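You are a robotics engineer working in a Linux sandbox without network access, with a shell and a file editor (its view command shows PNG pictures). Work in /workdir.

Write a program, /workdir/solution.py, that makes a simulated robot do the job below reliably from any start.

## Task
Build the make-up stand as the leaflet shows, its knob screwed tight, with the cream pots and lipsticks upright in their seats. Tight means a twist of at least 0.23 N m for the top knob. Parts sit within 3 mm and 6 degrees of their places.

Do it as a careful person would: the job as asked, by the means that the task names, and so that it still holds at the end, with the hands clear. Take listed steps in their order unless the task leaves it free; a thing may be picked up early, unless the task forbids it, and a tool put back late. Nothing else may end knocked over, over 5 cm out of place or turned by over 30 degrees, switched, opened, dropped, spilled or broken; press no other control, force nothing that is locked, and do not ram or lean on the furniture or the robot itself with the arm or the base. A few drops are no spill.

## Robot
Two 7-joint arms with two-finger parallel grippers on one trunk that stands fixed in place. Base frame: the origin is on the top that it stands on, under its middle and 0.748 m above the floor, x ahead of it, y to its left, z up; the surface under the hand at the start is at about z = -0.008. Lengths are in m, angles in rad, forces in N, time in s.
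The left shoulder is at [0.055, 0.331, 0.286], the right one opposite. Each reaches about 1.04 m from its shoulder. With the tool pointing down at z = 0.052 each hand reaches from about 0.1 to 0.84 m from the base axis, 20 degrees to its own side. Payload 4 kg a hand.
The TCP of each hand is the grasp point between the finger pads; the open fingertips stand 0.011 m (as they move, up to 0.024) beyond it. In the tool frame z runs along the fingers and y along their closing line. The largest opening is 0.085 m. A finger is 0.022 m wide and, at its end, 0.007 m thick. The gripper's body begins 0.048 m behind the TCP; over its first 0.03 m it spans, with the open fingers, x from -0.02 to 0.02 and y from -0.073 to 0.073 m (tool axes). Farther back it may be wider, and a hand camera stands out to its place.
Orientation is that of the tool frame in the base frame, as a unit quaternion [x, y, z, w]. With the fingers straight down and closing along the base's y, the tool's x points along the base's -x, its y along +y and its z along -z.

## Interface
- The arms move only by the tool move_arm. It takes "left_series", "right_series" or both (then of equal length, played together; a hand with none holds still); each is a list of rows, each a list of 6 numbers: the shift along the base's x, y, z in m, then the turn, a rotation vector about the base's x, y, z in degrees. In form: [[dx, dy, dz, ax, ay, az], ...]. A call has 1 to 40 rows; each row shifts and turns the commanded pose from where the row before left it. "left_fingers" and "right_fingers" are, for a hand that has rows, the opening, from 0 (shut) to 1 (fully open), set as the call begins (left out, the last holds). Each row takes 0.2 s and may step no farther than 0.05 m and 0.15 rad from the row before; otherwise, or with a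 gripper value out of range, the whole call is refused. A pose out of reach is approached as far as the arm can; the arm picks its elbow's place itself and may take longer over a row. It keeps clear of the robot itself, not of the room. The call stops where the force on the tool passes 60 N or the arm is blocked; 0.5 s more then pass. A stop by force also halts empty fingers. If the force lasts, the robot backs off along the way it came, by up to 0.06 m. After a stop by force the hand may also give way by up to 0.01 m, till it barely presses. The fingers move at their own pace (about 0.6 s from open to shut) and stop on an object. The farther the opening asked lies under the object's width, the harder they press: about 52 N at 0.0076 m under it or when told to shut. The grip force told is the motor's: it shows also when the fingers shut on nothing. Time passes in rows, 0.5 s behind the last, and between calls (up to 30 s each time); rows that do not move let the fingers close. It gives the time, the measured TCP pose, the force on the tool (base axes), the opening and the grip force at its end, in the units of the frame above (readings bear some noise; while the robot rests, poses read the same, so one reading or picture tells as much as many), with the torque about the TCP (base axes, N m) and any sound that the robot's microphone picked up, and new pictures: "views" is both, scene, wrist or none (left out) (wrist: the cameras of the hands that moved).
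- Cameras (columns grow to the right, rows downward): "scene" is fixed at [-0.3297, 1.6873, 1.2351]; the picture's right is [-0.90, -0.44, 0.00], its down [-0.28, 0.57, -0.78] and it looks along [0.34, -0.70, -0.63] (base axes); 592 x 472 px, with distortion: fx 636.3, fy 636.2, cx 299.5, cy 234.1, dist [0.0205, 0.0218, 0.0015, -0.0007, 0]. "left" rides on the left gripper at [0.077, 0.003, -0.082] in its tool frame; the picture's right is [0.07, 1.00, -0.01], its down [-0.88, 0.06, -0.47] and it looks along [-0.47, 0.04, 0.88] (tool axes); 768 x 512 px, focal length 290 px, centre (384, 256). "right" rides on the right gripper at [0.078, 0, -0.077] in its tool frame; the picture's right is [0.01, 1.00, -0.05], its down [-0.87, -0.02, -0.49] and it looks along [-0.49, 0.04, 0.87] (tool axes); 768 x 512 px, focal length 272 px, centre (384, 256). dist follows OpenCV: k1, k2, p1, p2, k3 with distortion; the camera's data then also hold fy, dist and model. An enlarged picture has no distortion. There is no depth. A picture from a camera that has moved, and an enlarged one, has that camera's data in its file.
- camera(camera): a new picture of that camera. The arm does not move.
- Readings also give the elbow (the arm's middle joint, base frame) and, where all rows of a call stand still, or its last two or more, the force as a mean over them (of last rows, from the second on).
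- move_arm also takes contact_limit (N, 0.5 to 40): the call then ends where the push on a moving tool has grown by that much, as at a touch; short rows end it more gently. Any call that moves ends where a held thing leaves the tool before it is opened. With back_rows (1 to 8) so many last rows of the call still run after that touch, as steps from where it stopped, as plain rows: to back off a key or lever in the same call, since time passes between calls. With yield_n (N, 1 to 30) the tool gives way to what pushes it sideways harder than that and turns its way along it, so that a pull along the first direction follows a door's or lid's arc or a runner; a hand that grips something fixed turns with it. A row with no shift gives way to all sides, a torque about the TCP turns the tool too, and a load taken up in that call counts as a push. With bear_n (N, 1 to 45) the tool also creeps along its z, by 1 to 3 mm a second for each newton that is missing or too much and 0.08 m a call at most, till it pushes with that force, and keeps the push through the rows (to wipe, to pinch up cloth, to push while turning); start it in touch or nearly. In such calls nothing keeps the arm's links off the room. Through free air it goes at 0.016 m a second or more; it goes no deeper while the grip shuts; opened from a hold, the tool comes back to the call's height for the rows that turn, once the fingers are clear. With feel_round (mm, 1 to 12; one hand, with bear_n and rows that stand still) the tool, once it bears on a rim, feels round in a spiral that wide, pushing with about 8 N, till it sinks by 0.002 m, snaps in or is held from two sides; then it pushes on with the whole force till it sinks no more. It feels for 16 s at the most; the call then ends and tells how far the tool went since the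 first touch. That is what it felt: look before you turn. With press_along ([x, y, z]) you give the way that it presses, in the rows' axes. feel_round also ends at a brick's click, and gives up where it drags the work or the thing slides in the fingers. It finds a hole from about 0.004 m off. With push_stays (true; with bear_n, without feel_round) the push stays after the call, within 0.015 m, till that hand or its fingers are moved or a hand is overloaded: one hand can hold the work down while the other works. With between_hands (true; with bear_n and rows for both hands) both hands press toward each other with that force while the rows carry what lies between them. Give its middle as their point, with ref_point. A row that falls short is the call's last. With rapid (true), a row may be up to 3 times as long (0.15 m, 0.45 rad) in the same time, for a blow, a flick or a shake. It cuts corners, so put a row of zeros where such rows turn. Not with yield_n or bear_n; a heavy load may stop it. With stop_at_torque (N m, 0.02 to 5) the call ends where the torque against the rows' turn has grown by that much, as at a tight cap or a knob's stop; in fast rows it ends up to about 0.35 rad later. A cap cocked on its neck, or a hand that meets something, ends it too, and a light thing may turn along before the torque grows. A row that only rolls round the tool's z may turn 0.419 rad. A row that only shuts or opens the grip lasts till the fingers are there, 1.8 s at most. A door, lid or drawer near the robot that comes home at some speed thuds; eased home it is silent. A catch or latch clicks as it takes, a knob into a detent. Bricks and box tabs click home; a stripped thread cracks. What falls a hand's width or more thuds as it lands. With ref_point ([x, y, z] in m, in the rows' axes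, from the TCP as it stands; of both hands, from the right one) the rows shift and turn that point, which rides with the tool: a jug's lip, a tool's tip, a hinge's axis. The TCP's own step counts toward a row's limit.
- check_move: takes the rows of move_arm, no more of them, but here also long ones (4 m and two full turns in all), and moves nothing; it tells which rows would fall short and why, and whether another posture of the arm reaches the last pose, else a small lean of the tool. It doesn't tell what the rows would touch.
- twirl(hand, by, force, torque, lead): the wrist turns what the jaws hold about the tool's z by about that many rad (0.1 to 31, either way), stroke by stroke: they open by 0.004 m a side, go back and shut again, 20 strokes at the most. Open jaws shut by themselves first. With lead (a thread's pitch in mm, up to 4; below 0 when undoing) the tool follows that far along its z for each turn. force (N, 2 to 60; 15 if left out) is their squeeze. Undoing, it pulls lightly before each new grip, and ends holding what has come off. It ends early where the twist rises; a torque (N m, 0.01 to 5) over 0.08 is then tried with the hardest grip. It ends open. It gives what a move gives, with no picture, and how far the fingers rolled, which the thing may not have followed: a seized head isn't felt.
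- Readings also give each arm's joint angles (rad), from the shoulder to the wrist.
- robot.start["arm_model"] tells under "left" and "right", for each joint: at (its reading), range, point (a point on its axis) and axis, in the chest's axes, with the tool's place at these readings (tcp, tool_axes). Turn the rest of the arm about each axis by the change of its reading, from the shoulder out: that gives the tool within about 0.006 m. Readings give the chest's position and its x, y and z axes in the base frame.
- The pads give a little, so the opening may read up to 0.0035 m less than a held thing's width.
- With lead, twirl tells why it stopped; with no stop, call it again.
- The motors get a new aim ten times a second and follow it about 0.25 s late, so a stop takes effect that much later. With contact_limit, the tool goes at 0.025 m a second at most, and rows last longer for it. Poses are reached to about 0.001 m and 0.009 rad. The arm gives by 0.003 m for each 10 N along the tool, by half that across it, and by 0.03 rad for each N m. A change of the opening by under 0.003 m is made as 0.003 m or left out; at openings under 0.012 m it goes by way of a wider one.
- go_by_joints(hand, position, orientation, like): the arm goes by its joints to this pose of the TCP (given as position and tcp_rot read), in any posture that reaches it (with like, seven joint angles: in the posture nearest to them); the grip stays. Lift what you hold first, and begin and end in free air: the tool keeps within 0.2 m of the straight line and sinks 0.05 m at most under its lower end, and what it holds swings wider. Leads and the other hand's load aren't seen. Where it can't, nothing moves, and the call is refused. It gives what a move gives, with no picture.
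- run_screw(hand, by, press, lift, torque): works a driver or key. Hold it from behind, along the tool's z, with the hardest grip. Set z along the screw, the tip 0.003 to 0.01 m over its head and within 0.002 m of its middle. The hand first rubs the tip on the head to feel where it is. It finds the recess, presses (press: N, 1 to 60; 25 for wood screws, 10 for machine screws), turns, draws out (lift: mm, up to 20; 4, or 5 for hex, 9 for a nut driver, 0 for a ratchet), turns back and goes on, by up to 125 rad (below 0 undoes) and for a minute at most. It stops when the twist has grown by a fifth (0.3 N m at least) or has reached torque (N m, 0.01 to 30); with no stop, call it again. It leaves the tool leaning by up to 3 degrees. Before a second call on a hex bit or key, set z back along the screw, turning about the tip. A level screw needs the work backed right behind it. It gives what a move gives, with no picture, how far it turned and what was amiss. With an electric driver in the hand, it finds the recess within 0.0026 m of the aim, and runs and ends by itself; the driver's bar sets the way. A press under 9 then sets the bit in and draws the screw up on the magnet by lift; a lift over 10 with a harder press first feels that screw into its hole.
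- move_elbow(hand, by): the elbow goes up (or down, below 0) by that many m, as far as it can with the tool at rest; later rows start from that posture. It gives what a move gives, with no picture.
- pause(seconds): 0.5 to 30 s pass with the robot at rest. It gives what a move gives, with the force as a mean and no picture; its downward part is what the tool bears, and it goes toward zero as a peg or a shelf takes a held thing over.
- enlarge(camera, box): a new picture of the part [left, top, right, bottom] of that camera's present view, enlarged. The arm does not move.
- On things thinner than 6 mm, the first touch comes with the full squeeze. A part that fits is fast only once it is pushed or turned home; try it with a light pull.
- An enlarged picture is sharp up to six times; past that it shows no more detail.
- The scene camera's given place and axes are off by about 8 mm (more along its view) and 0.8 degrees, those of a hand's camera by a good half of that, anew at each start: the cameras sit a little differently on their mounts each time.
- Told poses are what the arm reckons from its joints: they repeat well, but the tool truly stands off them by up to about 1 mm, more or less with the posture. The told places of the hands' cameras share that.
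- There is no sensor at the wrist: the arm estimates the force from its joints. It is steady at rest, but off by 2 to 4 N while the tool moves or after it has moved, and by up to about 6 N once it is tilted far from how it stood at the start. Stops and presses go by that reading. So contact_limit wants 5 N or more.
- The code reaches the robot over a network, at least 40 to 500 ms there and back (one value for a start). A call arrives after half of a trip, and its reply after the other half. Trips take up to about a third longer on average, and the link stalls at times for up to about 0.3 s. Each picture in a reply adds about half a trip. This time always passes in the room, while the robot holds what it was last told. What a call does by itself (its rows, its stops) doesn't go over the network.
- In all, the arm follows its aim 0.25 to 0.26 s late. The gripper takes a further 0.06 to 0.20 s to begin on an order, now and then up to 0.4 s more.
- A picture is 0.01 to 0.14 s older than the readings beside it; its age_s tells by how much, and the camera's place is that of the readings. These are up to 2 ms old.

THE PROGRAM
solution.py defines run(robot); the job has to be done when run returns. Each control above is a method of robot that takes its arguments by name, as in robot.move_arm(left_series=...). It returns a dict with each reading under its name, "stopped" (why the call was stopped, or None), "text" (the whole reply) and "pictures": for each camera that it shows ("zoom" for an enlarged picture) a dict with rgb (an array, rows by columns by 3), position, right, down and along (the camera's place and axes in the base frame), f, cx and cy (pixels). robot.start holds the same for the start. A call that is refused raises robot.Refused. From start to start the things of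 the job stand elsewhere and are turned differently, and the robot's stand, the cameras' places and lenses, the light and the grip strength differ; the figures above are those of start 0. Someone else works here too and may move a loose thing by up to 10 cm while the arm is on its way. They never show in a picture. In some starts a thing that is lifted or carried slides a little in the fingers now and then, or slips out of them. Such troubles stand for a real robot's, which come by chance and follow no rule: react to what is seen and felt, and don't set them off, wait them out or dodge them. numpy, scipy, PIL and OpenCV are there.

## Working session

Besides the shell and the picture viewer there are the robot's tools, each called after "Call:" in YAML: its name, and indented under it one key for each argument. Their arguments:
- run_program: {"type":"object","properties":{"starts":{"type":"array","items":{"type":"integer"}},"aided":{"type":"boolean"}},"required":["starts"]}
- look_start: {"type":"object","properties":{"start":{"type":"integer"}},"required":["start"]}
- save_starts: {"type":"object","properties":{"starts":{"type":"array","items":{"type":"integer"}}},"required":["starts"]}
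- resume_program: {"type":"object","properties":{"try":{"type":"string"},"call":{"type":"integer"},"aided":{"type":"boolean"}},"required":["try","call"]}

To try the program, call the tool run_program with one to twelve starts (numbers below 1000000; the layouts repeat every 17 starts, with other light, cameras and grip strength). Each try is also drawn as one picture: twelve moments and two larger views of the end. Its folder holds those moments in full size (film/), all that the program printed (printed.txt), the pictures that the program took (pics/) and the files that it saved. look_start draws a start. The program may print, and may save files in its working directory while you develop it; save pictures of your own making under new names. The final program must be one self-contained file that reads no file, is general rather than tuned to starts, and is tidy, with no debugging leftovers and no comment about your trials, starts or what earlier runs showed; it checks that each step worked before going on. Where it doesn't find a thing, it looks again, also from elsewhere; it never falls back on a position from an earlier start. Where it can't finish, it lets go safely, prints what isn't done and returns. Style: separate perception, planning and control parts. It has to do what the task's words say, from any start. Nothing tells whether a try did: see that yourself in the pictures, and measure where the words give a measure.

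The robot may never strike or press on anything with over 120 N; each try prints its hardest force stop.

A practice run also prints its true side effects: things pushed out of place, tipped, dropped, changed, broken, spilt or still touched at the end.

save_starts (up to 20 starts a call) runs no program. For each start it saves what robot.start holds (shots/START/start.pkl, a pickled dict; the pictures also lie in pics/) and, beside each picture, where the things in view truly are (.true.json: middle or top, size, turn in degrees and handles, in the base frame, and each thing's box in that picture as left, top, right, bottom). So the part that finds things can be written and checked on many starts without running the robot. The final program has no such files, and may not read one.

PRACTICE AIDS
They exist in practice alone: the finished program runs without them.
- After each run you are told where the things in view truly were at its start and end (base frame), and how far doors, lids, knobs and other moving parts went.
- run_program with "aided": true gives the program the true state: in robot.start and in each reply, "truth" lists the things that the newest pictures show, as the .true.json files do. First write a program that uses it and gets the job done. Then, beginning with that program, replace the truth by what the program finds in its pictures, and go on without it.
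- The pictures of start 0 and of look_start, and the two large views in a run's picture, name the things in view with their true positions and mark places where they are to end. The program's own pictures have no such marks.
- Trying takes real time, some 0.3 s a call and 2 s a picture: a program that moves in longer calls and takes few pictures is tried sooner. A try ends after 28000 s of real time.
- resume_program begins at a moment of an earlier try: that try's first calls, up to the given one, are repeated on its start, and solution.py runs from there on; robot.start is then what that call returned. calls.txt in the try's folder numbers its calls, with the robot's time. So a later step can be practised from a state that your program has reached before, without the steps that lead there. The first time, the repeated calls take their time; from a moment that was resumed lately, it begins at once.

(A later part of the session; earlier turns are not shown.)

```bash
cd /workdir && cat src/a_geom.py src/b_shapes.py src/c_fit.py
```

```text
"""Builds the make-up stand with a two-armed robot.

Parts of this file: geometry, the kit's shapes, perception, planning, control, and the job itself.
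Lengths are in m and angles in rad. A pose is a 4 x 4 matrix.
"""
import contextlib
import copy
import functools
import itertools
import math
from collections import Counter, namedtuple

import cv2
import numpy as np
from scipy import ndimage
from scipy.optimize import least_squares, linear_sum_assignment
from scipy.spatial.transform import Rotation

# =====================================================================================
# Geometry
# =====================================================================================

MM = 1e-3
DEG = math.pi / 180
UP = np.array([0.0, 0.0, 1.0])


def rot(vector):
    """Rotation matrices of rotation vectors."""
    return Rotation.from_rotvec(vector).as_matrix()


def rotvec(matrix):
    return Rotation.from_matrix(matrix).as_rotvec()


def rot_x(angle):
    return rot([angle, 0, 0])


def rot_y(angle):
    return rot([0, angle, 0])


def rot_z(angle):
    return rot([0, 0, angle])


def pose(position=(0, 0, 0), axes=None):
    result = np.eye(4)
    result[:3, 3] = position
    if axes is not None:
        result[:3, :3] = axes
    return result


def upright(x, y, z, yaw=0.0):
    return pose((x, y, z), rot_z(yaw))


def inverse(frame):
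    return pose(-frame[:3, :3].T @ frame[:3, 3], frame[:3, :3].T)


def apply(frame, points):
    return np.asarray(points, float) @ frame[:3, :3].T + frame[:3, 3]


def shifted(frame, by):
    return pose(by) @ frame


def raised(frame, by):
    return shifted(frame, by * UP)


def yaw_of(frame):
    return math.atan2(frame[1, 0], frame[0, 0])


def tilt_of(frame):
    return math.acos(np.clip(frame[2, 2], -1, 1))


def wrap(angle, period=2 * math.pi):
    return (angle + period / 2) % period - period / 2


def heading(angle):
    return np.array([math.cos(angle), math.sin(angle), 0.0])


def norm(vectors):
    return np.linalg.norm(vectors, axis=-1)


def unit(vectors):
    return vectors / np.maximum(norm(vectors), 1e-12)[..., None]


def difference(first, second):
    """The shift and the turn that lead from the second pose to the first, as six numbers."""
    return np.r_[first[:3, 3] - second[:3, 3], rotvec(first[:3, :3] @ second[:3, :3].T)]


def gap(first, second):
    """Distance and angle between two poses."""
    return norm(difference(first, second).reshape(2, 3))


def passes(points, eye, centre, radius):
    """Which of the lines from the points to the eye pass through a ball."""
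    rays = points - eye
    share = np.clip(rays @ (centre - eye) / np.maximum((rays ** 2).sum(-1), 1e-12), 0, 1)
    return norm(eye + share[:, None] * rays - centre) < radius


def tool_axes(yaw, lean=0.0):
    """Fingers down, with the camera's side towards yaw; the wrist leans to that side by lean."""
    return rot_z(yaw) @ rot_y(lean) @ np.diag([1.0, -1.0, -1.0])


# =====================================================================================
# Shapes of the kit and of the hand
# =====================================================================================

class Solid:
    """An upright box or cylinder, perhaps with a bore of the same form and with rounded edges."""

    def __init__(self, half, bottom, top, frame=None, bore=0.0, fillet=0.0):
        self.round = np.isscalar(half)
        self.half = np.array([half, half] if self.round else half, float)
        self.bottom, self.top, self.bore, self.fillet = bottom, top, bore, fillet
        self.frame = np.eye(4) if frame is None else frame
        self.corners = apply(self.frame, self._corners())

    def loop(self, height, half=None, count=64):
        """The outline at a height, anticlockwise, in the frame of the thing."""
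        half = self.half if half is None else half
        angles = np.linspace(0, 2 * math.pi, count + 1)
        flat = np.c_[np.cos(angles), np.sin(angles)] if self.round else \
            np.array([[1, 1], [-1, 1], [-1, -1], [1, -1], [1, 1]])
        return apply(self.frame, np.c_[flat * half, np.full(len(flat), height)])

    def _corners(self):
        """Points whose convex hull is the solid."""
        count, rings = 64 if self.round else 16 if self.fillet else 4, []
        outward = np.array([heading(turn)[:2] for turn in (np.arange(count) + 0.5) * 2 * math.pi / count])
        core = (outward if self.round else np.sign(outward)) * (self.half - self.fillet)
        for angle in np.linspace(0, math.pi / 2, 5 if self.fillet else 1):
            flat, drop = core + outward * self.fillet * math.cos(angle), self.fillet * (1 - math.sin(angle))
            rings += [np.c_[flat, np.full(count, height)] for height in (self.top - drop, self.bottom + drop)]
        return np.vstack(rings)

    def distance(self, points):
        """Signed distance of points that are given in the frame of the thing."""
        local = apply(inverse(self.frame), points)
        flat = norm(local[..., :2])[..., None] if self.round else np.abs(local[..., :2])
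        side = flat - self.half[:flat.shape[-1]]
        if self.bore:
            side = np.maximum(side, self.bore - flat.max(-1, keepdims=True))
        over = np.concatenate([side, np.maximum(local[..., 2:] - self.top, self.bottom - local[..., 2:])], axis=-1)
        return norm(np.maximum(over, 0)) + np.minimum(over.max(-1), 0)

    def crossing(self, points, eye):
        """How far the lines from the points to the eye run through the solid."""
        back = inverse(self.frame)
        start = apply(back, points)
        ray = apply(back, eye) - start + 1e-12
        low, high = np.sort((np.array([[self.bottom], [self.top]]) - start[:, 2]) / ray[:, 2], axis=0)
        low, high = np.maximum(low, 0), np.minimum(high, 1)

        def inside(half):
            if self.round:
                a, b = (ray[:, :2] ** 2).sum(1), (ray[:, :2] * start[:, :2]).sum(1)
                root = np.sqrt(np.maximum(b ** 2 - a * ((start[:, :2] ** 2).sum(1) - half[0] ** 2), 0))
                enter, leave = (-b - root) / a, (-b + root) / a
            else:
                first, second = (-half - start[:, :2]) / ray[:, :2], (half - start[:, :2]) / ray[:, :2]
                enter, leave = np.minimum(first, second).max(1), np.maximum(first, second).min(1)
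            return np.maximum(np.minimum(leave, high) - np.maximum(enter, low), 0)

        return (inside(self.half) - (inside(np.full(2, self.bore)) if self.bore else 0)) * norm(ray)


OUTLINE, BRIGHT_INSIDE, CREASE = range(3)
UPRIGHT, ON_SIDE, ON_FACE, ON_HEAD = np.eye(3), rot_y(math.pi / 2), rot_x(math.pi / 2), rot_y(math.pi)


class Shape:
    """A part with its origin in the middle of its underside.

    outlined are the solids whose silhouettes show. lines are (points, style) of further edges, with
    the top face on their left. patch are the corners of what shows its colour. symmetry is the number
    of like places round z, 0 for a round part. tipped are the turns in which it may come to lie.
    flip turns it over such that its patch stays.
    """

    def __init__(self, colour, symmetry, outlined, others=(), lines=(), patch=None, tipped=()):
        self.colour, self.symmetry = colour, symmetry
        self.outlined, self.solids, self.lines = list(outlined), [*outlined, *others], list(lines)
        self.corners = np.vstack([solid.corners for solid in self.solids])
        self.patch = self.solids[0].corners if patch is None else patch
        self.height = self.corners[:, 2].max()
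        self.radius = norm(self.corners[:, :2]).max()
        self.half = self.corners[:, :2].max(0)
        self.bound = norm(self.corners - UP * self.height / 2).max()
        inside = np.mgrid[-0.8:0.8:7j, -0.8:0.8:7j, 0.05:0.9:6j].reshape(3, -1).T * [*self.half, self.height]
        self.core = inside[self.distance(inside) < 0]
        self.flip = pose(UP * (self.patch[:, 2].min() + self.patch[:, 2].max()), ON_HEAD)
        self.rests = [self.resting(axes) for axes in (UPRIGHT, *tipped)]

    def resting(self, axes):
        """Its pose when it has these axes and rests on the middle of a level."""
        return pose(-axes[:, 2] * [1, 1, 0] * self.height / 2 - UP * (self.corners @ axes[2]).min(), axes)

    def distance(self, points):
        return np.min([solid.distance(points) for solid in self.solids], axis=0)


# Sizes in mm that several parts share.
FOOT_TOP, POST_TOP, STUD_TOP = 17.0, 150.0, 166.7
TIER_FLOOR, TIER_WALL, HUB_HALF, HUB_TOP, BORE_HALF, SLEEVE_TOP = 4.0, 3.1, 12.9, 30.0, 7.5, 75.0
DISC_RADII = {"large tier": 100.0, "small tier": 75.0, "foot": 75.0}


def tier_shape(u, radius, rim_top, seat_at, seat_bore, seat_top):
    """A tier, with the poses of what stands in its slots and seats."""
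    inside, slot_half, guide = radius - TIER_WALL, 2.47, 2.85
    quarters = np.arange(4) * math.pi / 2
    seats = [pose(heading(turn + math.pi / 4) * seat_at * u, rot_z(turn + math.pi / 4)) for turn in quarters]
    tubes = [Solid(radius * u, 0, rim_top * u, bore=inside * u),
             Solid((HUB_HALF * u, HUB_HALF * u), 0, HUB_TOP * u, bore=BORE_HALF * u),
             *(Solid((seat_bore + 2.9) * u, 0, seat_top * u, seat, seat_bore * u) for seat in seats)]
    guides = []
    for turn, side, middle in itertools.product(quarters, (-1, 1), (HUB_HALF + 4.8, inside - 4.8)):
        frame = upright(0, 0, 0, turn) @ pose((middle * u, side * (slot_half + guide / 2) * u, 0))
        guides.append(Solid((4.8 * u, guide / 2 * u), 0, (rim_top - 0.55) * u, frame))
    lines = [solid.loop(solid.top) for solid in tubes]
    lines += [solid.loop(solid.top, solid.bore)[::-1] for solid in tubes]
    lines += [solid.loop(solid.top)[i:i + 2] for solid in guides for i in (0, 2)]
    shape = Shape("white", 4, [], [*tubes, *guides, Solid(radius * u, 0, TIER_FLOOR * u)],
                  [(line, BRIGHT_INSIDE) for line in lines])
    shape.seats = [raised(seat, TIER_FLOOR * u) for seat in seats]
    shape.slots = [upright(0, 0, TIER_FLOOR * u, turn) @ pose(((HUB_HALF + inside) / 2 * u, 0, 0)) for turn in quarters]
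    return shape


def post_shape(u):
    bar = Solid((6.9 * u, 6.9 * u), (FOOT_TOP - 1) * u, POST_TOP * u, fillet=1.2 * u)
    stud = Solid(3.97 * u, (POST_TOP - 5) * u, STUD_TOP * u, fillet=0.85 * u)
    return Shape("gold", 4, [bar, stud], lines=[(stud.loop(stud.top, 3.1 * u), BRIGHT_INSIDE)])


def foot_shape(u):
    post = post_shape(u)
    return Shape("white or gold", 4, [Solid(DISC_RADII["foot"] * u, 0, FOOT_TOP * u, fillet=2 * u), *post.solids], lines=post.lines)


def divider_shape(u, half, height):
    thick, corner = 1.92, 9.7
    plate = Solid((half * u, thick * u), 0, height * u)
    bend = np.linspace(0, math.pi / 2, 7)
    side = np.r_[[[half, 0]], np.c_[half - corner * (1 - np.cos(bend)), height - corner * (1 - np.sin(bend))]]
    plate.corners = np.array([[x * i, thick * j, z] for x, z in side for i in (-1, 1) for j in (-1, 1)]) * u
    top = plate.loop(plate.top, plate.half - [corner * u, 0])
    return Shape("pink", 2, [plate], lines=[(top[i:i + 2], CREASE) for i in (0, 2)], tipped=[ON_FACE])


def sleeve_shape(u):
    tube = Solid((10.9 * u, 10.9 * u), 0, SLEEVE_TOP * u, bore=BORE_HALF * u)
    return Shape("pink", 4, [tube], lines=[(tube.loop(tube.top, tube.bore)[::-1], BRIGHT_INSIDE)], tipped=[ON_SIDE])


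def pot_shape(u):
    jar, band = Solid(21 * u, 0, 38 * u, fillet=2.2 * u), Solid(21.2 * u, 25.3 * u, 27.9 * u)
    return Shape("teal", 0, [jar], [band], [(band.loop(height), OUTLINE) for height in (band.bottom, band.top)],
                 patch=Solid(21.2 * u, 20 * u, jar.top).corners, tipped=[ON_SIDE])


def lipstick_shape(u):
    case, cap = Solid(9.95 * u, 0, 72 * u, fillet=1.7 * u), Solid(9.95 * u, 24.4 * u, 72 * u)
    return Shape("red", 0, [case], lines=[(cap.loop(cap.bottom), OUTLINE), (cap.loop(cap.top, 9.1 * u), CREASE)],
                 patch=cap.corners, tipped=[ON_SIDE])


def knob_shape(u):
    return Shape("gold", 0, [Solid(15.65 * u, 17.1 * u, 33.1 * u, fillet=3 * u), Solid(10.4 * u, 0, 21 * u)],
                 tipped=[ON_SIDE, ON_HEAD])


def kit_shapes(scale):
    """The parts' shapes. Their sizes above are in mm, and scale is how much larger this kit is."""
    u = scale * MM
    return {"foot": foot_shape(u), "post": post_shape(u),
            "large tier": tier_shape(u, DISC_RADII["large tier"], rim_top=21.6, seat_at=57.95, seat_bore=21.95, seat_top=11.45),
            "small tier": tier_shape(u, DISC_RADII["small tier"], rim_top=19.6, seat_at=47, seat_bore=10.75, seat_top=19.5),
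            "long divider": divider_shape(u, half=41.25, height=41.8),
            "short divider": divider_shape(u, half=28.9, height=34),
            "sleeve": sleeve_shape(u), "pot": pot_shape(u), "lipstick": lipstick_shape(u), "knob": knob_shape(u),
            "rack": Shape("table", 2, [Solid((23 * u, 24 * u), 0, 16 * u)])}


class Thing:
    """A part at a pose."""

    def __init__(self, kind, shape, frame):
        self.kind, self.shape, self.pose = kind, shape, frame

    @property
    def middle(self):
        return apply(self.pose, UP * self.shape.height / 2)

    @property
    def corners(self):
        return apply(self.pose, self.shape.corners)

    @property
    def tipped(self):
        return tilt_of(self.pose) > 20 * DEG

    def at(self, frame):
        return Thing(self.kind, self.shape, frame)

    def distance(self, points):
        return self.shape.distance(apply(inverse(self.pose), points))

    def hides(self, points, eye, owners=None):
        """Which points it hides from the eye. A point is not hidden by the solid that owns it."""
        hidden = np.zeros(len(points), bool)
        if not passes(points, eye, self.middle, self.shape.bound).any():
            return hidden
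        back = inverse(self.pose)
        points, eye = apply(back, points), apply(back, eye)
        for index, solid in enumerate(self.shape.solids):
            hidden |= (solid.crossing(points, eye) > 0.8 * MM) & (owners != index)
        return hidden


def turned(thing, degrees):
    """The thing turned round the vertical through its middle by each of some angles."""
    return [thing.at(pose(thing.middle, rot_z(turn * DEG)) @ shifted(thing.pose, -thing.middle)) for turn in degrees]


def like_turns(symmetry):
    """The turns round z that leave a part looking the same."""
    count = symmetry or 24
    return np.array([upright(0, 0, 0, 2 * math.pi * i / count) for i in range(count)])


def finger_reach(width):
    """How far the fingertips stand beyond the TCP at an opening."""
    return math.sqrt(0.0575 ** 2 - (width / 2 - 0.0057) ** 2) - 0.033


@functools.lru_cache(64)
def hand_shape(width, pad=0.0):
    """What a hand's camera sees of the gripper at an opening, in the tool's frame and thickened by pad."""
    def block(half_x, inner, outer, back, front, side, lean=0.0):
        frame = pose((0, side * (inner + outer) / 2, (back + front) / 2), rot_x(side * lean))
        half_z = (front - back) / 2 / math.cos(lean) + pad
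        return Solid((half_x + pad, (outer - inner) / 2 + pad), -half_z, half_z, frame)

    half, tip = width / 2, finger_reach(width)
    solids = [Solid(0.038 + pad, -0.14, -0.1), block(0.02, -0.042, 0.042, -0.1, -0.06, 1),
              block(0.017, -0.022, 0.022, -0.07, -0.047, 1)]
    for side in (-1, 1):
        solids += [block(0.011, half, half + 0.007, tip - 0.0375, tip, side),
                   block(0.008, half + 0.003, half + 0.013, tip - 0.04, tip - 0.006, side),
                   block(0.014, half + 0.003, half + 0.031, tip - 0.057, tip - 0.037, side)]
        lean = math.atan2(0.0057 - half, tip + 0.033)
        solids += [block(0.0195, half / 2 + 0.003, half / 2 + 0.017, -0.078, tip - 0.038, side, lean),
                   block(0.014, half / 2 + 0.017, half / 2 + 0.05, -0.085, tip - 0.05, side, lean + 0.45)]
    return Shape("black", 1, [], solids)


def packed(low, high, radius):
    """Balls, as rows of x, y, z and radius, that cover a box."""
    low, high = np.sort([low, high], axis=0)
    inset = np.minimum(0.8 * radius, (high - low) / 2)
    rows = [np.linspace(a, b, math.ceil((b - a) / (1.2 * radius) - 1e-6) + 1) for a, b in zip(low + inset, high - inset)]
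    return np.array([(*centre, radius) for centre in itertools.product(*rows)])


@functools.lru_cache(64)
def hand_balls(width):
    """The hand with its camera and wrist at an opening, as balls in the tool's frame."""
    half, tip = width / 2, finger_reach(width)
    links = 0.062 + 0.33 * half
    finger = np.vstack([packed((-0.011, half, tip - 0.007), (0.011, half + 0.007, tip), 0.004),
                        packed((-0.011, half, tip - 0.04), (0.011, half + 0.013, tip - 0.006), 0.007),
                        packed((-0.014, half + 0.003, tip - 0.06), (0.014, half + 0.031, tip - 0.037), 0.013),
                        packed((-0.02, 0.022, -0.08), (0.02, links, tip - 0.056), 0.018)])
    return np.vstack([finger, finger * [1, -1, 1, 1],
                      packed((-0.02, -0.022, -0.07), (0.02, 0.022, -0.048), 0.014),
                      packed((-0.02, -0.045, -0.1), (0.02, 0.045, -0.065), 0.025),
                      packed((-0.055, -0.017, -0.119), (-0.031, 0.017, -0.082), 0.015),
                      packed((0.065, -0.021, -0.114), (0.098, 0.021, -0.083), 0.016),
                      packed((0.03, -0.045, -0.163), (0.082, 0.045, -0.12), 0.027),
                      [(0, 0, z, radius) for z, radius in zip(np.linspace(-0.125, -0.31, 6), np.linspace(0.044, 0.06, 6))]])


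def thing_balls(thing):
    """Balls that cover a thing."""
    shape = thing.shape
    radius = max(min(*shape.half, shape.height / 2, 0.015), 0.006) * 1.25
    balls = packed((*-shape.half, 0), (*shape.half, shape.height), radius)
    balls = balls[shape.distance(balls[:, :3]) < radius]
    return np.c_[apply(thing.pose, balls[:, :3]), balls[:, 3]]


# =====================================================================================
# Perception: pictures, and fitting shapes to their edges
# =====================================================================================

def told_camera(picture):
    return pose(picture["position"], rot(rotvec(np.c_[picture["right"], picture["down"], picture["along"]])))


class View:
    """A picture with the pose of its camera. screens are the robot's own parts, which may hide things."""

    def __init__(self, picture, correction=np.eye(4), screens=()):
        self.told = told_camera(picture)
        self.camera, self.screens, self.masks = self.told @ correction, list(screens), {}
        self.focal, self.centre = picture["f"], np.array([picture["cx"], picture["cy"]]) - 0.5
        self.size = np.array(picture["rgb"].shape[1::-1])
        self.rgb = picture["rgb"]
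        self.enlarged = self.focal > 0.5 * self.size[0]

    @property
    @functools.lru_cache(6)
    def colours(self):
        return cv2.GaussianBlur(np.float32(self.rgb), (0, 0), 0.8)

    @property
    @functools.lru_cache(6)
    def levels(self):
        """The brightness round each pixel, in a picture of a quarter of the size."""
        return cv2.GaussianBlur(cv2.pyrDown(cv2.pyrDown(self.colours)), (0, 0), 1.4) + 10

    @property
    def eye(self):
        return self.camera[:3, 3]

    def project(self, points):
        local = apply(inverse(self.camera), points)
        return self.centre + self.focal * local[..., :2] / np.maximum(local[..., 2:], 1e-3)

    def on_level(self, pixels, height):
        """Where the rays through the pixels reach a height."""
        flat = (np.asarray(pixels) - self.centre) / self.focal
        rays = np.concatenate([flat, np.ones_like(flat[..., :1])], axis=-1) @ self.camera[:3, :3].T
        return self.eye + rays * (height - self.eye[2]) / np.minimum(rays[..., 2:], -1e-3)

    def shows(self, pixels, border=3):
        return ((pixels >= border) & (pixels < self.size - 1 - border)).all(-1)

    def pixel_size(self, point):
        return max(apply(inverse(self.camera), point)[2], 0.02) / self.focal

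    def laid_flat(self, image, corner, step, cells):
        """The image as a level grid shows it. Its first index counts steps along x from the corner."""
        lens = np.array([[self.focal, 0, self.centre[0]], [0, self.focal, self.centre[1]], [0, 0, 1]])
        matrix = lens @ self.camera[:3, :3].T @ np.c_[[0, step, 0], [step, 0, 0], corner - self.eye]
        flat = cv2.warpPerspective(image, matrix, tuple(cells[::-1]), flags=cv2.INTER_NEAREST | cv2.WARP_INVERSE_MAP)
        rows, columns = np.ogrid[:cells[0], :cells[1]]
        return flat * (matrix[2, 0] * columns > -matrix[2, 1] * rows - matrix[2, 2])

    def stencil(self, points):
        """The pixels that the convex hull of the points covers."""
        image = np.zeros(self.size[::-1], np.uint8)
        hull = cv2.convexHull(np.int32(np.clip(self.project(points), -1e4, 1e4).round()))
        return cv2.fillConvexPoly(image, hull, 1) > 0


def sample(image, pixels):
    """Values of an image between its pixels."""
    flat = np.float32(pixels).reshape(-1, 2)
    padded = np.zeros((-(-max(len(flat), 1) // 1024) * 1024, 2), np.float32)
    padded[:len(flat)] = np.clip(flat, -1e4, 1e4)
    values = cv2.remap(image, padded.reshape(-1, 1024, 2), None, cv2.INTER_LINEAR, borderMode=cv2.BORDER_REPLICATE)
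    return values.reshape(len(padded), -1)[:len(flat)].reshape(np.shape(pixels)[:-1] + image.shape[2:])


class Edges:
    """Points on the edges of a thing that a view should show, with their outward normals in it."""

    def __init__(self, thing, view, others=(), spacing=1.5 * MM):
        lines = []
        for index, solid in enumerate(thing.shape.outlined):
            flat = np.float32(view.project(apply(thing.pose, solid.corners)))
            hull = cv2.convexHull(flat, clockwise=True, returnPoints=False).ravel()
            lines.append((solid.corners[np.r_[hull, hull[0]]], OUTLINE, index))
        lines += [(line, style, -1) for line, style in thing.shape.lines]
        parts = []
        for line, style, owner in lines:
            run = np.r_[0, np.cumsum(norm(np.diff(line, axis=0)))]
            count = max(int(run[-1] / spacing), 1)
            places = (np.arange(count) + 0.5) * run[-1] / count
            piece = np.searchsorted(run, places) - 1
            along = unit(line[piece + 1] - line[piece])
            parts.append(np.c_[line[piece] + along * (places - run[piece])[:, None], along,
                               np.full(count, style), np.full(count, owner)])
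        table = np.vstack(parts)
        points = apply(thing.pose, table[:, :3])
        pixels = view.project(points)
        unshortened = norm(np.cross(unit(points - view.eye), table[:, 3:6] @ thing.pose[:3, :3].T))
        seen = np.diff(np.cumsum(np.minimum(unshortened + 0.1, 1)).astype(int), prepend=0) > 0
        seen &= view.shows(pixels) & ~thing.hides(points, view.eye, table[:, 7])
        for other in (*others, *view.screens):
            seen[seen] = ~other.hides(points[seen], view.eye)
        table, pixels = table[seen], pixels[seen]
        along = unit(view.project(apply(thing.pose, table[:, :3] + 0.1 * MM * table[:, 3:6])) - pixels)
        self.view, self.local, self.styles, self.owners = view, table[:, :3], table[:, 6], table[:, 7]
        self.normals = np.c_[-along[:, 1], along[:, 0]]
        self.pixel = view.pixel_size(points[seen].mean(0) if seen.any() else thing.middle)

    def strengths(self, pixels):
        """How strongly the picture changes across the edges, at pixels given as (edge, any, 2)."""
        normals = self.normals[:, None]
        view = self.view
        change = sample(view.colours, pixels - normals) - sample(view.colours, pixels + normals)
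        red, green, blue = np.moveaxis(change / sample(view.levels, pixels / 4), -1, 0)
        colour, light = np.hypot(red - green, blue - green), (red + green + blue) / 3
        styles = self.styles[:, None]
        return np.where(styles == BRIGHT_INSIDE, np.maximum(light, 0),
                        np.hypot(colour, light * np.where(styles == CREASE, 1.0, 0.5)))

    def nearest(self, frame, reach):
        """The edges in the picture near those of the thing at a pose: their pixels and their weights."""
        pixels = self.view.project(apply(frame, self.local))
        reach = max(reach / self.pixel, 2.0)
        steps = np.arange(-math.ceil(reach) - 1, math.ceil(reach) + 2)
        across = pixels[:, None] + steps[:, None] * self.normals[:, None]
        along = self.normals[:, None, ::-1] * [1, -1]
        profile = np.mean([self.strengths(across + shift * along) for shift in (-1.5, 0, 1.5)], axis=0)
        before, here, after = profile[:, :-2], profile[:, 1:-1], profile[:, 2:]
        merit = ((here >= before) & (here > after)) * np.sqrt(here) * np.exp(-(steps[1:-1] / reach) ** 2)
        rows, best = np.arange(len(pixels)), merit.argmax(1)
        before, here, after = before[rows, best], here[rows, best], after[rows, best]
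        offsets = steps[1:-1][best] + np.clip(0.5 * (after - before) / (2 * here - before - after + 1e-9), -1, 1)
        rise = here - np.percentile(profile, 20, axis=1)
        return pixels + offsets[:, None] * self.normals, np.clip((rise - 0.012) / 0.03, 0, 1) * (merit[rows, best] > 0)


class Fit:
    """The pose at which a thing's edges meet those in some views.

    doubt holds the standard deviations of the thing's given pose, three shifts and three turns along
    axes. quality is the share of its edges that the pictures show where the fitted pose has them, and
    weakest is that share among the edges of the worst direction.
    """

    def __init__(self, thing, views, doubt, others=(), reach=3 * MM, axes=np.eye(3), start=None, spacing=1.5 * MM):
        frame = thing.pose if start is None else start
        pivot = UP * thing.shape.height / 2
        both = np.kron(np.eye(2), axes)
        prior = both @ np.diag(1 / np.square(doubt)) @ both.T
        for window in np.geomspace(reach, 0.6 * MM, 5 if reach > 1.5 * MM else 2):
            edges = [Edges(thing.at(frame), view, others, spacing) for view in views]
            edges = [each for each in edges if len(each.local)]
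            found = [each.nearest(frame, window) for each in edges]
            for _ in range(4):
                middle = apply(frame, pivot)
                away = np.r_[middle - thing.middle, rotvec(frame[:3, :3] @ thing.pose[:3, :3].T)]
                normal, right = prior.copy(), -prior @ away
                for each, (pixels, weights) in zip(edges, found):
                    misses, slopes = self._misses(each, frame, pixels, middle)
                    noise = max(0.5, 0.25 * MM / each.pixel)
                    weights = weights / (1 + (misses / max(0.3 * window / each.pixel, 0.7)) ** 2) ** 2 / noise ** 2
                    normal += slopes.T @ (slopes * weights[:, None])
                    right += slopes.T @ (misses * weights)
                step = np.linalg.solve(normal, right)
                frame = pose(middle + step[:3], rot(step[3:])) @ shifted(frame, -middle)
        self.pose = frame
        self.doubt = np.sqrt(np.diag(np.linalg.inv(normal)))
        hits = [weights * (np.abs(self._misses(each, frame, pixels, middle)[0]) < max(1.2, 0.35 * MM / each.pixel))
                for each, (pixels, weights) in zip(edges, found)]
        self.count = sum(map(len, hits))
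        self.quality = self.weakest = sum(map(np.sum, hits)) / max(self.count, 15)
        for each, hit in zip(edges, hits):
            facing = (each.normals @ np.array([heading(turn * 15 * DEG)[:2] for turn in range(12)]).T) ** 8
            self.weakest = min(self.weakest, ((hit @ facing + 1) / (facing.sum(0) + 1)).min())

    @staticmethod
    def _misses(edges, frame, pixels, middle):
        """How far the found edges lie from the thing's, in pixels, and how a change of pose moves these."""
        view = edges.view
        points = apply(frame, edges.local)
        local = apply(inverse(view.camera), points)
        flat = local[:, :2] / local[:, 2:]
        slope = np.c_[edges.normals, -(edges.normals * flat).sum(1)] * view.focal / local[:, 2:] @ view.camera[:3, :3].T
        misses = ((pixels - view.centre - view.focal * flat) * edges.normals).sum(1)
        return misses, np.c_[slope, np.cross(points - middle, slope)]


def best_of(fits):
    """The best of some fits, which are made only till one of them is very good."""
    made = []
    for fit in fits:
        made.append(fit)
        if fit.quality > 0.93 and fit.weakest > 0.75:
            break
    return max(made, key=lambda fit: fit.quality + 0.3 * fit.weakest)


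def slide(things, view, others, reach, plane=np.eye(3, 2)):
    """That of the things which meets most edges when it is shifted in a plane by up to reach, so shifted."""
    best, best_score = things[0], 0.0
    for thing in things:
        edges = Edges(thing, view, others, np.clip(thing.shape.radius / 16, MM, 6 * MM))
        if len(edges.local) < 8:
            continue
        steps = np.linspace(-reach, reach, 2 * int(np.clip(reach / (edges.pixel * 1.5), 1, 16)) + 1)
        shifts = np.array(list(itertools.product(steps, steps))) @ plane.T
        pixels = view.project(apply(thing.pose, edges.local)[:, None] + shifts)
        scores = (np.minimum(edges.strengths(pixels), 0.12) * view.shows(pixels)).mean(0)
        if scores.max() > best_score:
            best, best_score = thing.at(shifted(thing.pose, shifts[scores.argmax()])), scores.max()
    return best
```

```bash
cd /workdir && cat src/d_find.py
```

```text
# =====================================================================================
# Perception: colours, and finding parts on the table
# =====================================================================================

def chroma(colours):
    """Logarithms of red and of blue over green, which light and shade hardly change."""
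    logs = np.log(colours + 4)
    return logs[..., ::2] - logs[..., 1:2]


def commonest(values, width):
    """The middle of the densest cluster of two-dimensional values."""
    counts, first, second = np.histogram2d(*values.T, bins=150, range=[[-1.5, 1.5]] * 2)
    i, j = np.unravel_index(ndimage.gaussian_filter(counts, width / 0.02).argmax(), counts.shape)
    return np.median(values[norm(values - [first[i], second[j]]) < 3 * width + 0.02], axis=0)


class Palette:
    """How white things and the bare table look to a camera, learnt from pairs of a wide and an enlarged view.

    Enlarged views have a colour cast of their own.
    """

    def __init__(self, pairs, level):
        wide, close = pairs[0]
        pixels = np.mgrid[0.02:1:0.005, 0.02:1:0.005].T * close.size
        near, far = (cv2.blur(sample(view.colours, spots), (5, 5)).reshape(-1, 3)
                     for view, spots in ((close, pixels), (wide, wide.project(close.on_level(pixels, level)))))
        lit = (near.min(1) > 20) & (np.maximum(near, far).max(1) < 245)
        terms = np.c_[chroma(near[lit]), np.ones(lit.sum())]
        self.cast = np.linalg.solve(terms.T @ terms + 5 * np.eye(3), terms.T @ (chroma(near[lit]) - chroma(far[lit])))
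        spots = np.mgrid[0.1:0.8:0.01, -0.8:0.9:0.01, level:level + 1].reshape(3, -1).T
        colours, bright = [], []
        for view, _ in pairs:
            pixels = view.project(spots)
            colours.append(sample(view.colours, pixels[view.shows(pixels)]))
            bright.append(colours[-1].min(1) > np.percentile(colours[-1].min(1), 85))
        colours, bright = np.vstack(colours), np.concatenate(bright)
        self.white = commonest(chroma(colours[bright]), 0.02)
        tints = chroma(colours[colours.max(1) > 45]) - self.white
        self.table = commonest(tints[tints[:, 0] - tints[:, 1] > 0.1], 0.04)

    def masks(self, view):
        """For each colour, the pixels that have it."""
        tints = chroma(view.colours)
        tints = np.float32(tints - self.white - view.enlarged * (tints @ self.cast[:2] + self.cast[2]))
        red, blue = tints[..., 0], tints[..., 1]
        along, across = np.moveaxis(tints @ np.float32([unit(self.table), unit(self.table)[::-1] * [-1, 1]]).T, -1, 0)
        strength = along / norm(self.table)
        wooden = (strength > 0.5) & (strength < 1.6) & (np.abs(across) < 0.05 + 0.09 * along)
        light = np.log(view.colours.sum(-1) + 12)
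        shrunk = [cv2.resize(np.float32(image), None, fx=1 / 8, fy=1 / 8, interpolation=cv2.INTER_AREA)
                  for image in (light * wooden, wooden)]
        total, share = (cv2.GaussianBlur(image, (0, 0), 8) for image in shrunk)
        lighter = light - cv2.resize(total / np.maximum(share, 1e-6), tuple(view.size))
        redder = red + blue - self.table.sum()
        masks = {"table": wooden & (lighter < 0.3) & (lighter > -0.9),
                 "white": (np.hypot(red, blue) < 0.14) & (strength < 0.5),
                 "teal": red < -0.18,
                 "red": (red > 0.55) & (redder > 0.3),
                 "pink": (red > 0.16) & (red < 0.9) & (blue > -0.12) & (redder > 0.14) & (across > 0.06),
                 "gold": (blue - red < -0.15) & (blue < -0.12) & (red > -0.12) & (red < 0.45) & (~wooden | (lighter > 0.3))}
        masks["white or gold"] = cv2.morphologyEx(np.uint8(masks["white"] | masks["gold"]), cv2.MORPH_CLOSE, np.ones((7, 7), np.uint8))
        return {colour: cv2.morphologyEx(np.uint8(mask), cv2.MORPH_OPEN, np.ones((3, 3), np.uint8))
                for colour, mask in masks.items()}


def blobs(view, mask, height, core):
    """The patches of a mask below the camera, as if they lay at a height, where they are wider than twice core.

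    Yields the middle, the direction, half the length and half the width of each.
    """
    reach, step = 0.8 * (view.eye[2] - height), max(MM, core / 20)
    corner, cells = np.r_[view.eye[:2] - reach, height], max(int(2 * reach / step), 3)
    flat = np.pad(view.laid_flat(mask, corner, step, (cells, cells))[1:-1, 1:-1], 1)
    outlines = cv2.findContours(flat, cv2.RETR_LIST, cv2.CHAIN_APPROX_SIMPLE)[0]
    for outline in outlines:
        if cv2.contourArea(outline) * step ** 2 < (4 * core) ** 2:
            cv2.fillPoly(flat, [outline], 1)
    depth = cv2.distanceTransform(flat, cv2.DIST_L2, 5) * step
    labels, _ = ndimage.label(depth > core)
    for number, window in enumerate(ndimage.find_objects(labels), 1):
        inside = labels[window] == number
        points = (np.argwhere(inside) + [window[0].start, window[1].start]) * step + corner[:2]
        spread = points - points.mean(0)
        along = np.linalg.eigh(spread.T @ spread)[1][:, 1]
        yield (np.r_[points.mean(0), height], math.atan2(along[1], along[0]), np.ptp(spread @ along) / 2 + core,
               depth[window][inside].max())


def guesses(kind, shape, view, level):
    """Rough poses of a part, standing or lying on a level, that would explain patches of its colour."""
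    for rest in shape.rests:
        patch = apply(rest, shape.patch)
        centre, (long, wide, high) = (patch.max(0) + patch.min(0)) / 2, np.ptp(patch, axis=0) / 2
        least, most = min(long, wide), max(long, wide)
        for middle, direction, length, width in blobs(view, view.masks[shape.colour], level + centre[2], 0.6 * least):
            smear = high * np.abs((middle - view.eye) @ rot_z(direction)) / (view.eye[2] - middle[2]) + 4 * MM
            if 0.75 * most < length < 1.1 * math.hypot(long, wide) + smear[0] and 0.75 * least < width < 1.2 * least + smear[1]:
                if rest is not shape.rests[0]:
                    turns = np.arange(0, 360, 180 if most > 1.6 * least else 20)
                elif shape.symmetry == 4:
                    turns = np.arange(0, 90, 5 if shape.radius > 0.05 else 10)
                else:
                    turns = np.zeros(1)
                yield [Thing(kind, shape, upright(*middle, direction + turn) @ shifted(rest, -centre)) for turn in turns * DEG]


def evidence(view, colour, known):
    """How much each pixel speaks for or against an unknown part of a colour."""
    image = 2 * np.float32(cv2.erode(view.masks[colour], np.ones((3, 3), np.uint8))) - 1
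    for thing in (*known, *view.screens):
        covered = np.any([view.stencil(apply(thing.pose, solid.corners)) for solid in thing.shape.solids], axis=0)
        covered = cv2.dilate(np.uint8(covered), np.ones((5, 5), np.uint8)) > 0
        image[covered] = np.clip(image[covered], -0.2, thing.shape.colour in {"white", "table"} - {colour})
    return image


def tumbled(thing, starts, views, images, level):
    """The thing in that pose near one of the starts, turned in any way, in which it covers the most evidence."""
    chance, shape = np.random.default_rng(0), thing.shape
    spots = chance.uniform(shape.patch.min(0), shape.patch.max(0), (200, 3))
    spots = spots[shape.distance(spots) < 0]
    centre = spots.mean(0)
    places, turns = starts[chance.integers(len(starts), size=3000)], Rotation.random(3000, random_state=0).as_matrix()
    for spread in np.geomspace(1, 0.05, 16):
        places = places + chance.normal(0, 0.008 * spread, places.shape)
        turns = rot(chance.normal(0, 0.35 * spread, places.shape)) @ turns
        points = (spots - centre) @ turns.transpose(0, 2, 1) + places[:, None]
        scores = -np.maximum(level - points[..., 2].min(1), 0)
        for view, image in zip(views, images):
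            pixels = view.project(points)
            apart = (pixels - pixels.mean(1, keepdims=True)) * view.pixel_size(starts[0])
            scores += 12 * np.sqrt(np.abs(np.linalg.det(apart.transpose(0, 2, 1) @ apart / len(spots)))) * sample(image, pixels).mean(1)
        best = np.argsort(-scores)[:40].repeat(20)
        places, turns = places[best], turns[best]
    return thing.at(pose(places[0], turns[0]) @ pose(-centre))


def colour_share(thing, view, others=()):
    """How much of the thing shows in its own colour, as far as the others leave it in sight."""
    pixels = np.argwhere(view.stencil(apply(thing.pose, thing.shape.patch))[::2, ::2]) * 2
    seen = in_sight(view.on_level(pixels[:, ::-1], thing.middle[2]), view, others)
    return view.masks[thing.shape.colour][tuple(pixels[seen].T)].sum() / max(seen.sum(), 0.25 * len(pixels), 1)


def in_sight(points, view, others=()):
    """Which of the points a view shows."""
    seen = view.shows(view.project(points))
    for other in (*view.screens, *others):
        seen &= ~other.hides(points, view.eye)
    return seen


def may_sit_askew(thing):
    """Dividers do so in their racks, and so may whatever does not stand upright."""
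    return "divider" in thing.kind or tilt_of(thing.pose) > 0.1


def loose_doubt(thing, shift):
    """How far a part on the table may be from its pose."""
    if may_sit_askew(thing):
        return [shift, shift, 0.004, 0.1, 0.1, 0.1]
    return [shift, shift, 0.0007, 0.004, 0.004, 0.1]


def overlap(first, second):
    """Whether two parts claim the same room, or nearly so if they have the same colour."""
    least = 7 * MM if first.shape.colour == second.shape.colour else 0
    return "rack" not in (first.kind, second.kind) and norm(first.middle - second.middle) < first.shape.bound + second.shape.bound and any(
        one.distance(apply(other.pose, other.shape.core)).min() < least for one, other in ((first, second), (second, first)))


class Survey:
    """Views from above, and the parts that two or more of them agree on.

    wanted tells how many of each kind are sought, and known are the things whose places are sure.
    """

    def __init__(self, shapes, level, wanted, known):
        self.shapes, self.level, self.wanted, self.known = shapes, level, wanted, known
        self.views, self.hints, self.single, self.strays, self.sightings = [], [], [], [], []

    def add(self, view):
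        """Takes hints from a view. If it is enlarged, they are fitted to it, and then to the other views."""
        self.views.append(view)
        sure = self.known + [thing for score, thing in self.sightings if score > 0.9]
        for kind in self.wanted:
            for options in guesses(kind, self.shapes[kind], view, self.level):
                self.hints.append(options[0])
                if view.enlarged and not any(overlap(thing, options[0]) for thing in sure):
                    thing = slide(options, view, (), 4 * MM)
                    fit = Fit(thing, [view], loose_doubt(thing, 0.003), spacing=max(2 * MM, thing.shape.radius / 20))
                    if fit.quality > 0.55:
                        self.single.append(thing.at(fit.pose))
        self._confirm(sure)
        if view.enlarged and sum(self.lacking().values()) <= 2:
            self._try_strays(view)
            self._confirm(sure)

    def _try_strays(self, view):
        """Takes patches of colour that nothing accounts for as parts that may lie in any way."""
        known = self.known + self.parts(0.7)
        for kind in self.lacking():
            shape = self.shapes[kind]
            _, _, sizes, centres = cv2.connectedComponentsWithStats(np.uint8(evidence(view, shape.colour, known) > 0))
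            shares = sizes[:, cv2.CC_STAT_AREA] * (view.pixel_size(np.r_[view.eye[:2], self.level]) / shape.bound) ** 2
            for index in [index for index in np.argsort(-shares) if 0.1 < shares[index] < 6][:4]:
                ray = view.on_level(centres[index], self.level + np.geomspace(0.004, 0.18, 12)[:, None])
                self.strays.append((kind, ray))
        waiting, self.strays = self.strays, []
        for kind, ray in waiting:
            views = self._witnesses(ray[:9])
            if len(views) < 2:
                self.strays.append((kind, ray))
            elif kind in self.lacking():
                thing = Thing(kind, self.shapes[kind], pose())
                thing = tumbled(thing, ray, views, [evidence(each, thing.shape.colour, known) for each in views], self.level)
                for each in (thing, thing.at(thing.pose @ thing.shape.flip)):
                    self.single.append(each.at(Fit(each, views, [0.01] * 3 + [0.3] * 3, known, 5 * MM).pose))

    def _confirm(self, sure):
        for thing in list(self.single):
            witnesses = self._witnesses(thing.corners[::7], lambda view: colour_share(thing, view, sure) > 0.35)
            if len(witnesses) > 1:
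                self.single.remove(thing)
                self.sightings.append(self._appraise(thing, witnesses, sure))

    def _witnesses(self, points, suits=bool):
        """The three sharpest suitable views that show the points, each from another place."""
        chosen, middle = [], points.mean(0)
        for view in sorted(self.views, key=lambda view: view.pixel_size(middle) * norm(view.eye - middle)):
            if len(chosen) < 3 and all(norm(view.eye - other.eye) > 0.04 for other in chosen) and \
                    in_sight(points, view).mean() > 0.8 and suits(view):
                chosen.append(view)
        return chosen

    @staticmethod
    def _appraise(thing, views, others):
        """A score for how well the views show the thing's edges and its colour, and the thing fitted to them.

        Round parts are glossy and get an allowance for the edges that this costs them.
        """
        spacing = max(1.5 * MM, thing.shape.radius / 25)
        thing = thing.at(Fit(thing, views, loose_doubt(thing, 0.003), others, spacing=spacing).pose)
        fits = [Fit(thing, [view], [0.001] * 3 + [0.003] * 3, others, 1.2 * MM, spacing=spacing) for view in views]
        edges = np.mean(sorted(0.7 * fit.quality + 0.3 * fit.weakest for fit in fits)[-2:])
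        colour = min(max(colour_share(thing, view, others) for view in views) / 0.7, 1)
        return edges * colour + 0.1 * (not thing.shape.symmetry) - 0.12 * thing.tipped, thing

    def parts(self, least):
        """The best sightings of what is wanted, down to a least score. One that clearly lies tipped may touch other parts."""
        kept = []
        for score, thing in sorted(self.sightings, key=lambda sighting: -sighting[0]):
            within = 0.012 if thing.tipped and score > 0.7 else np.inf
            if score > least and sum(other.kind == thing.kind for other in kept) < self.wanted[thing.kind] and \
                    not any(norm(thing.middle - other.middle) < within and overlap(thing, other) for other in self.known + kept):
                kept.append(thing)
        return kept

    def lacking(self, least=0.7):
        return self.wanted - Counter(thing.kind for thing in self.parts(least))

    def open_questions(self):
        """Where parts have been seen only from aside, and where hints of those that lack lie."""
        found, lacking = self.parts(0.7), self.lacking()
        aside = [thing.middle for thing in found if min(norm((view.eye - thing.middle)[:2]) for view in self.views) > 0.17]
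        hints = [hint.middle for hint in self.hints if hint.kind in lacking and
                 not any(overlap(hint, thing) for thing in self.known + found)]
        return aside, hints


def discs_in(view, level):
    """The tiers and the foot as far as a view shows them, each with the size that the kit seems to have."""
    for middle, _, length, width in blobs(view, view.masks["white or gold"], level + 0.018, 0.045):
        for kind, radius in DISC_RADII.items():
            scale = width / (radius * MM)
            if abs(scale - 1) < 0.14 and length < 1.25 * width:
                disc = Thing(kind, kit_shapes(scale)[kind], upright(*middle[:2], level))
                disc = slide(turned(disc, range(0, 90, 5)), view, (), 5 * MM)
                fit = Fit(disc, [view], [0.01] * 3 + [0.01, 0.01, 0.1], reach=4 * MM, spacing=3 * MM)
                if fit.quality > 0.75:
                    yield disc.at(fit.pose), scale
                    break


class Calibration:
    """How the cameras sit on the hands, the kit's size and the table's height, from views of tiers at rest."""

    NOISE = np.repeat([0.3 * MM, 0.002], 3)

    def __init__(self, scale):
        self.scale, self.corrections, self.targets, self.sightings, self.misses = scale, {}, {}, [], {}

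    def begin(self, hand, tier):
        self.sightings = [each for each in self.sightings if each[0] != hand]
        self.corrections[hand], self.targets[hand] = np.eye(4), tier.pose

    def add(self, hand, view, frame):
        """Takes in the pose at which a view shows the hand's tier, and solves anew."""
        seen = inverse(view.camera) @ frame
        self.sightings.append((hand, view.told, seen[:3, 3] / self.scale, seen[:3, :3]))

        def misses(values):
            self.scale, rows = values[0], values[1:].reshape(-1, 10)
            for name, row in zip(self.targets, rows):
                self.corrections[name], self.targets[name] = pose(row[:3], rot(row[3:6])), upright(*row[6:])
            errors = [difference(told @ self.corrections[name] @ pose(place * self.scale, axes), self.targets[name])
                      for name, told, place, axes in self.sightings] / self.NOISE
            self.misses[hand] = np.sqrt(np.mean(errors[[each[0] == hand for each in self.sightings]] ** 2))
            return np.r_[errors.ravel(), rows[:, :6].ravel() / 0.006, rows[:, 8] / 0.01, (self.scale - 1) / 0.1]

        start = [np.r_[np.zeros(6), target[:3, 3], yaw_of(target)] for target in self.targets.values()]
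        misses(least_squares(misses, np.r_[self.scale, np.ravel(start)], loss="soft_l1", f_scale=2, x_scale=1e-3).x)

    @property
    def level(self):
        return np.mean([target[2, 3] for target in self.targets.values()])

    @classmethod
    def most_telling(cls, cameras, target, count):
        """The indices of those camera poses whose views of a target settle the unknowns best."""
        gains = []
        for camera in cameras:
            axes, ray = camera[:3, :3], target - camera[:3, 3]
            slopes = np.block([[axes, np.cross(axes.T, ray).T, ray[:, None], np.eye(3, 4)],
                               [np.zeros((3, 3)), axes, np.zeros((3, 4)), UP[:, None]]]) / cls.NOISE[:, None]
            gains.append(slopes.T @ slopes)
        known, chosen = np.eye(11) / 0.02 ** 2, []
        for _ in range(min(count, len(gains))):
            worth = np.linalg.slogdet(known + gains)[1]
            worth[chosen] = -np.inf
            chosen.append(worth.argmax())
            known = known + gains[chosen[-1]]
        return chosen


class Room:
    """How tall unknown things may be at each spot: every sight line to the bare table lowers that."""

    CORNER, STEP, CELLS = np.array([-0.5, -1.2]), 0.004, (400, 600)
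    HEIGHTS = np.r_[0:0.1:0.008, 0.104:0.361:0.016]

    def __init__(self, level, free):
        """free are places that are known not to lie behind a wall."""
        self.level, self.changes = level, 0
        self.tops = np.full(self.CELLS, self.HEIGHTS[-1], np.float32)
        self.border = cv2.convexHull(np.float32(free)[:, :2].copy())

    def carve(self, view):
        _, labels, sizes, _ = cv2.connectedComponentsWithStats(cv2.erode(view.masks["table"], np.ones((3, 3), np.uint8)))
        bare = np.uint8((labels > 0) & (sizes[labels, cv2.CC_STAT_AREA] > 2000))
        for height in self.HEIGHTS[::-1]:
            seen = view.laid_flat(bare, np.r_[self.CORNER, self.level + height], self.STEP, self.CELLS)
            self.tops[(seen > 0) & (self.tops > height)] = height
        spots = np.argwhere(cv2.morphologyEx(seen, cv2.MORPH_OPEN, np.ones((15, 15), np.uint8))) * self.STEP + self.CORNER
        spots = spots[norm(spots - view.eye[:2]) < 1.5 * view.eye[2]]
        self.border = cv2.convexHull(np.float32(np.r_[self.border[:, 0], spots]))
        self.changes += 1

    def explain(self, corners):
        """Takes a known thing out of the unknown."""
        fill(self.tops, (corners[:, :2] - self.CORNER) / self.STEP, 0, rim=2)
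        self.changes += 1

    def vantage_points(self, things):
        """Spots beyond what seems tall next to the things, from above which it may prove to be low."""
        tall = cv2.morphologyEx(np.uint8(self.heights() > 0.15), cv2.MORPH_OPEN, np.ones((2, 2), np.uint8))
        tall = np.argwhere(tall) * self.STEP + self.CORNER
        for thing in things:
            ways = tall - thing.middle[:2]
            way = ways[norm(ways).argmin()]
            if norm(way) < (0.3 if thing.kind == "foot" else 0.13):
                yield thing.middle[:2] + way + 0.18 * unit(way)

    def heights(self):
        """The heights over the table, with a wall wherever no table has been seen."""
        inside = fill(np.zeros(self.CELLS, np.uint8), (self.border[:, 0] - self.CORNER) / self.STEP, 1)
        return np.where(inside > 0, self.tops, np.float32(2))


def fill(grid, cells, value, rim=0):
    """Sets the convex hull of some cells of a grid, and a rim round it, to a value."""
    hull = cv2.convexHull(np.int32((cells[:, ::-1] * 16).round()))
    if rim:
        cv2.polylines(grid, [hull], True, value, 2 * rim + 1, shift=4)
    return cv2.fillConvexPoly(grid, hull, value, shift=4)
```

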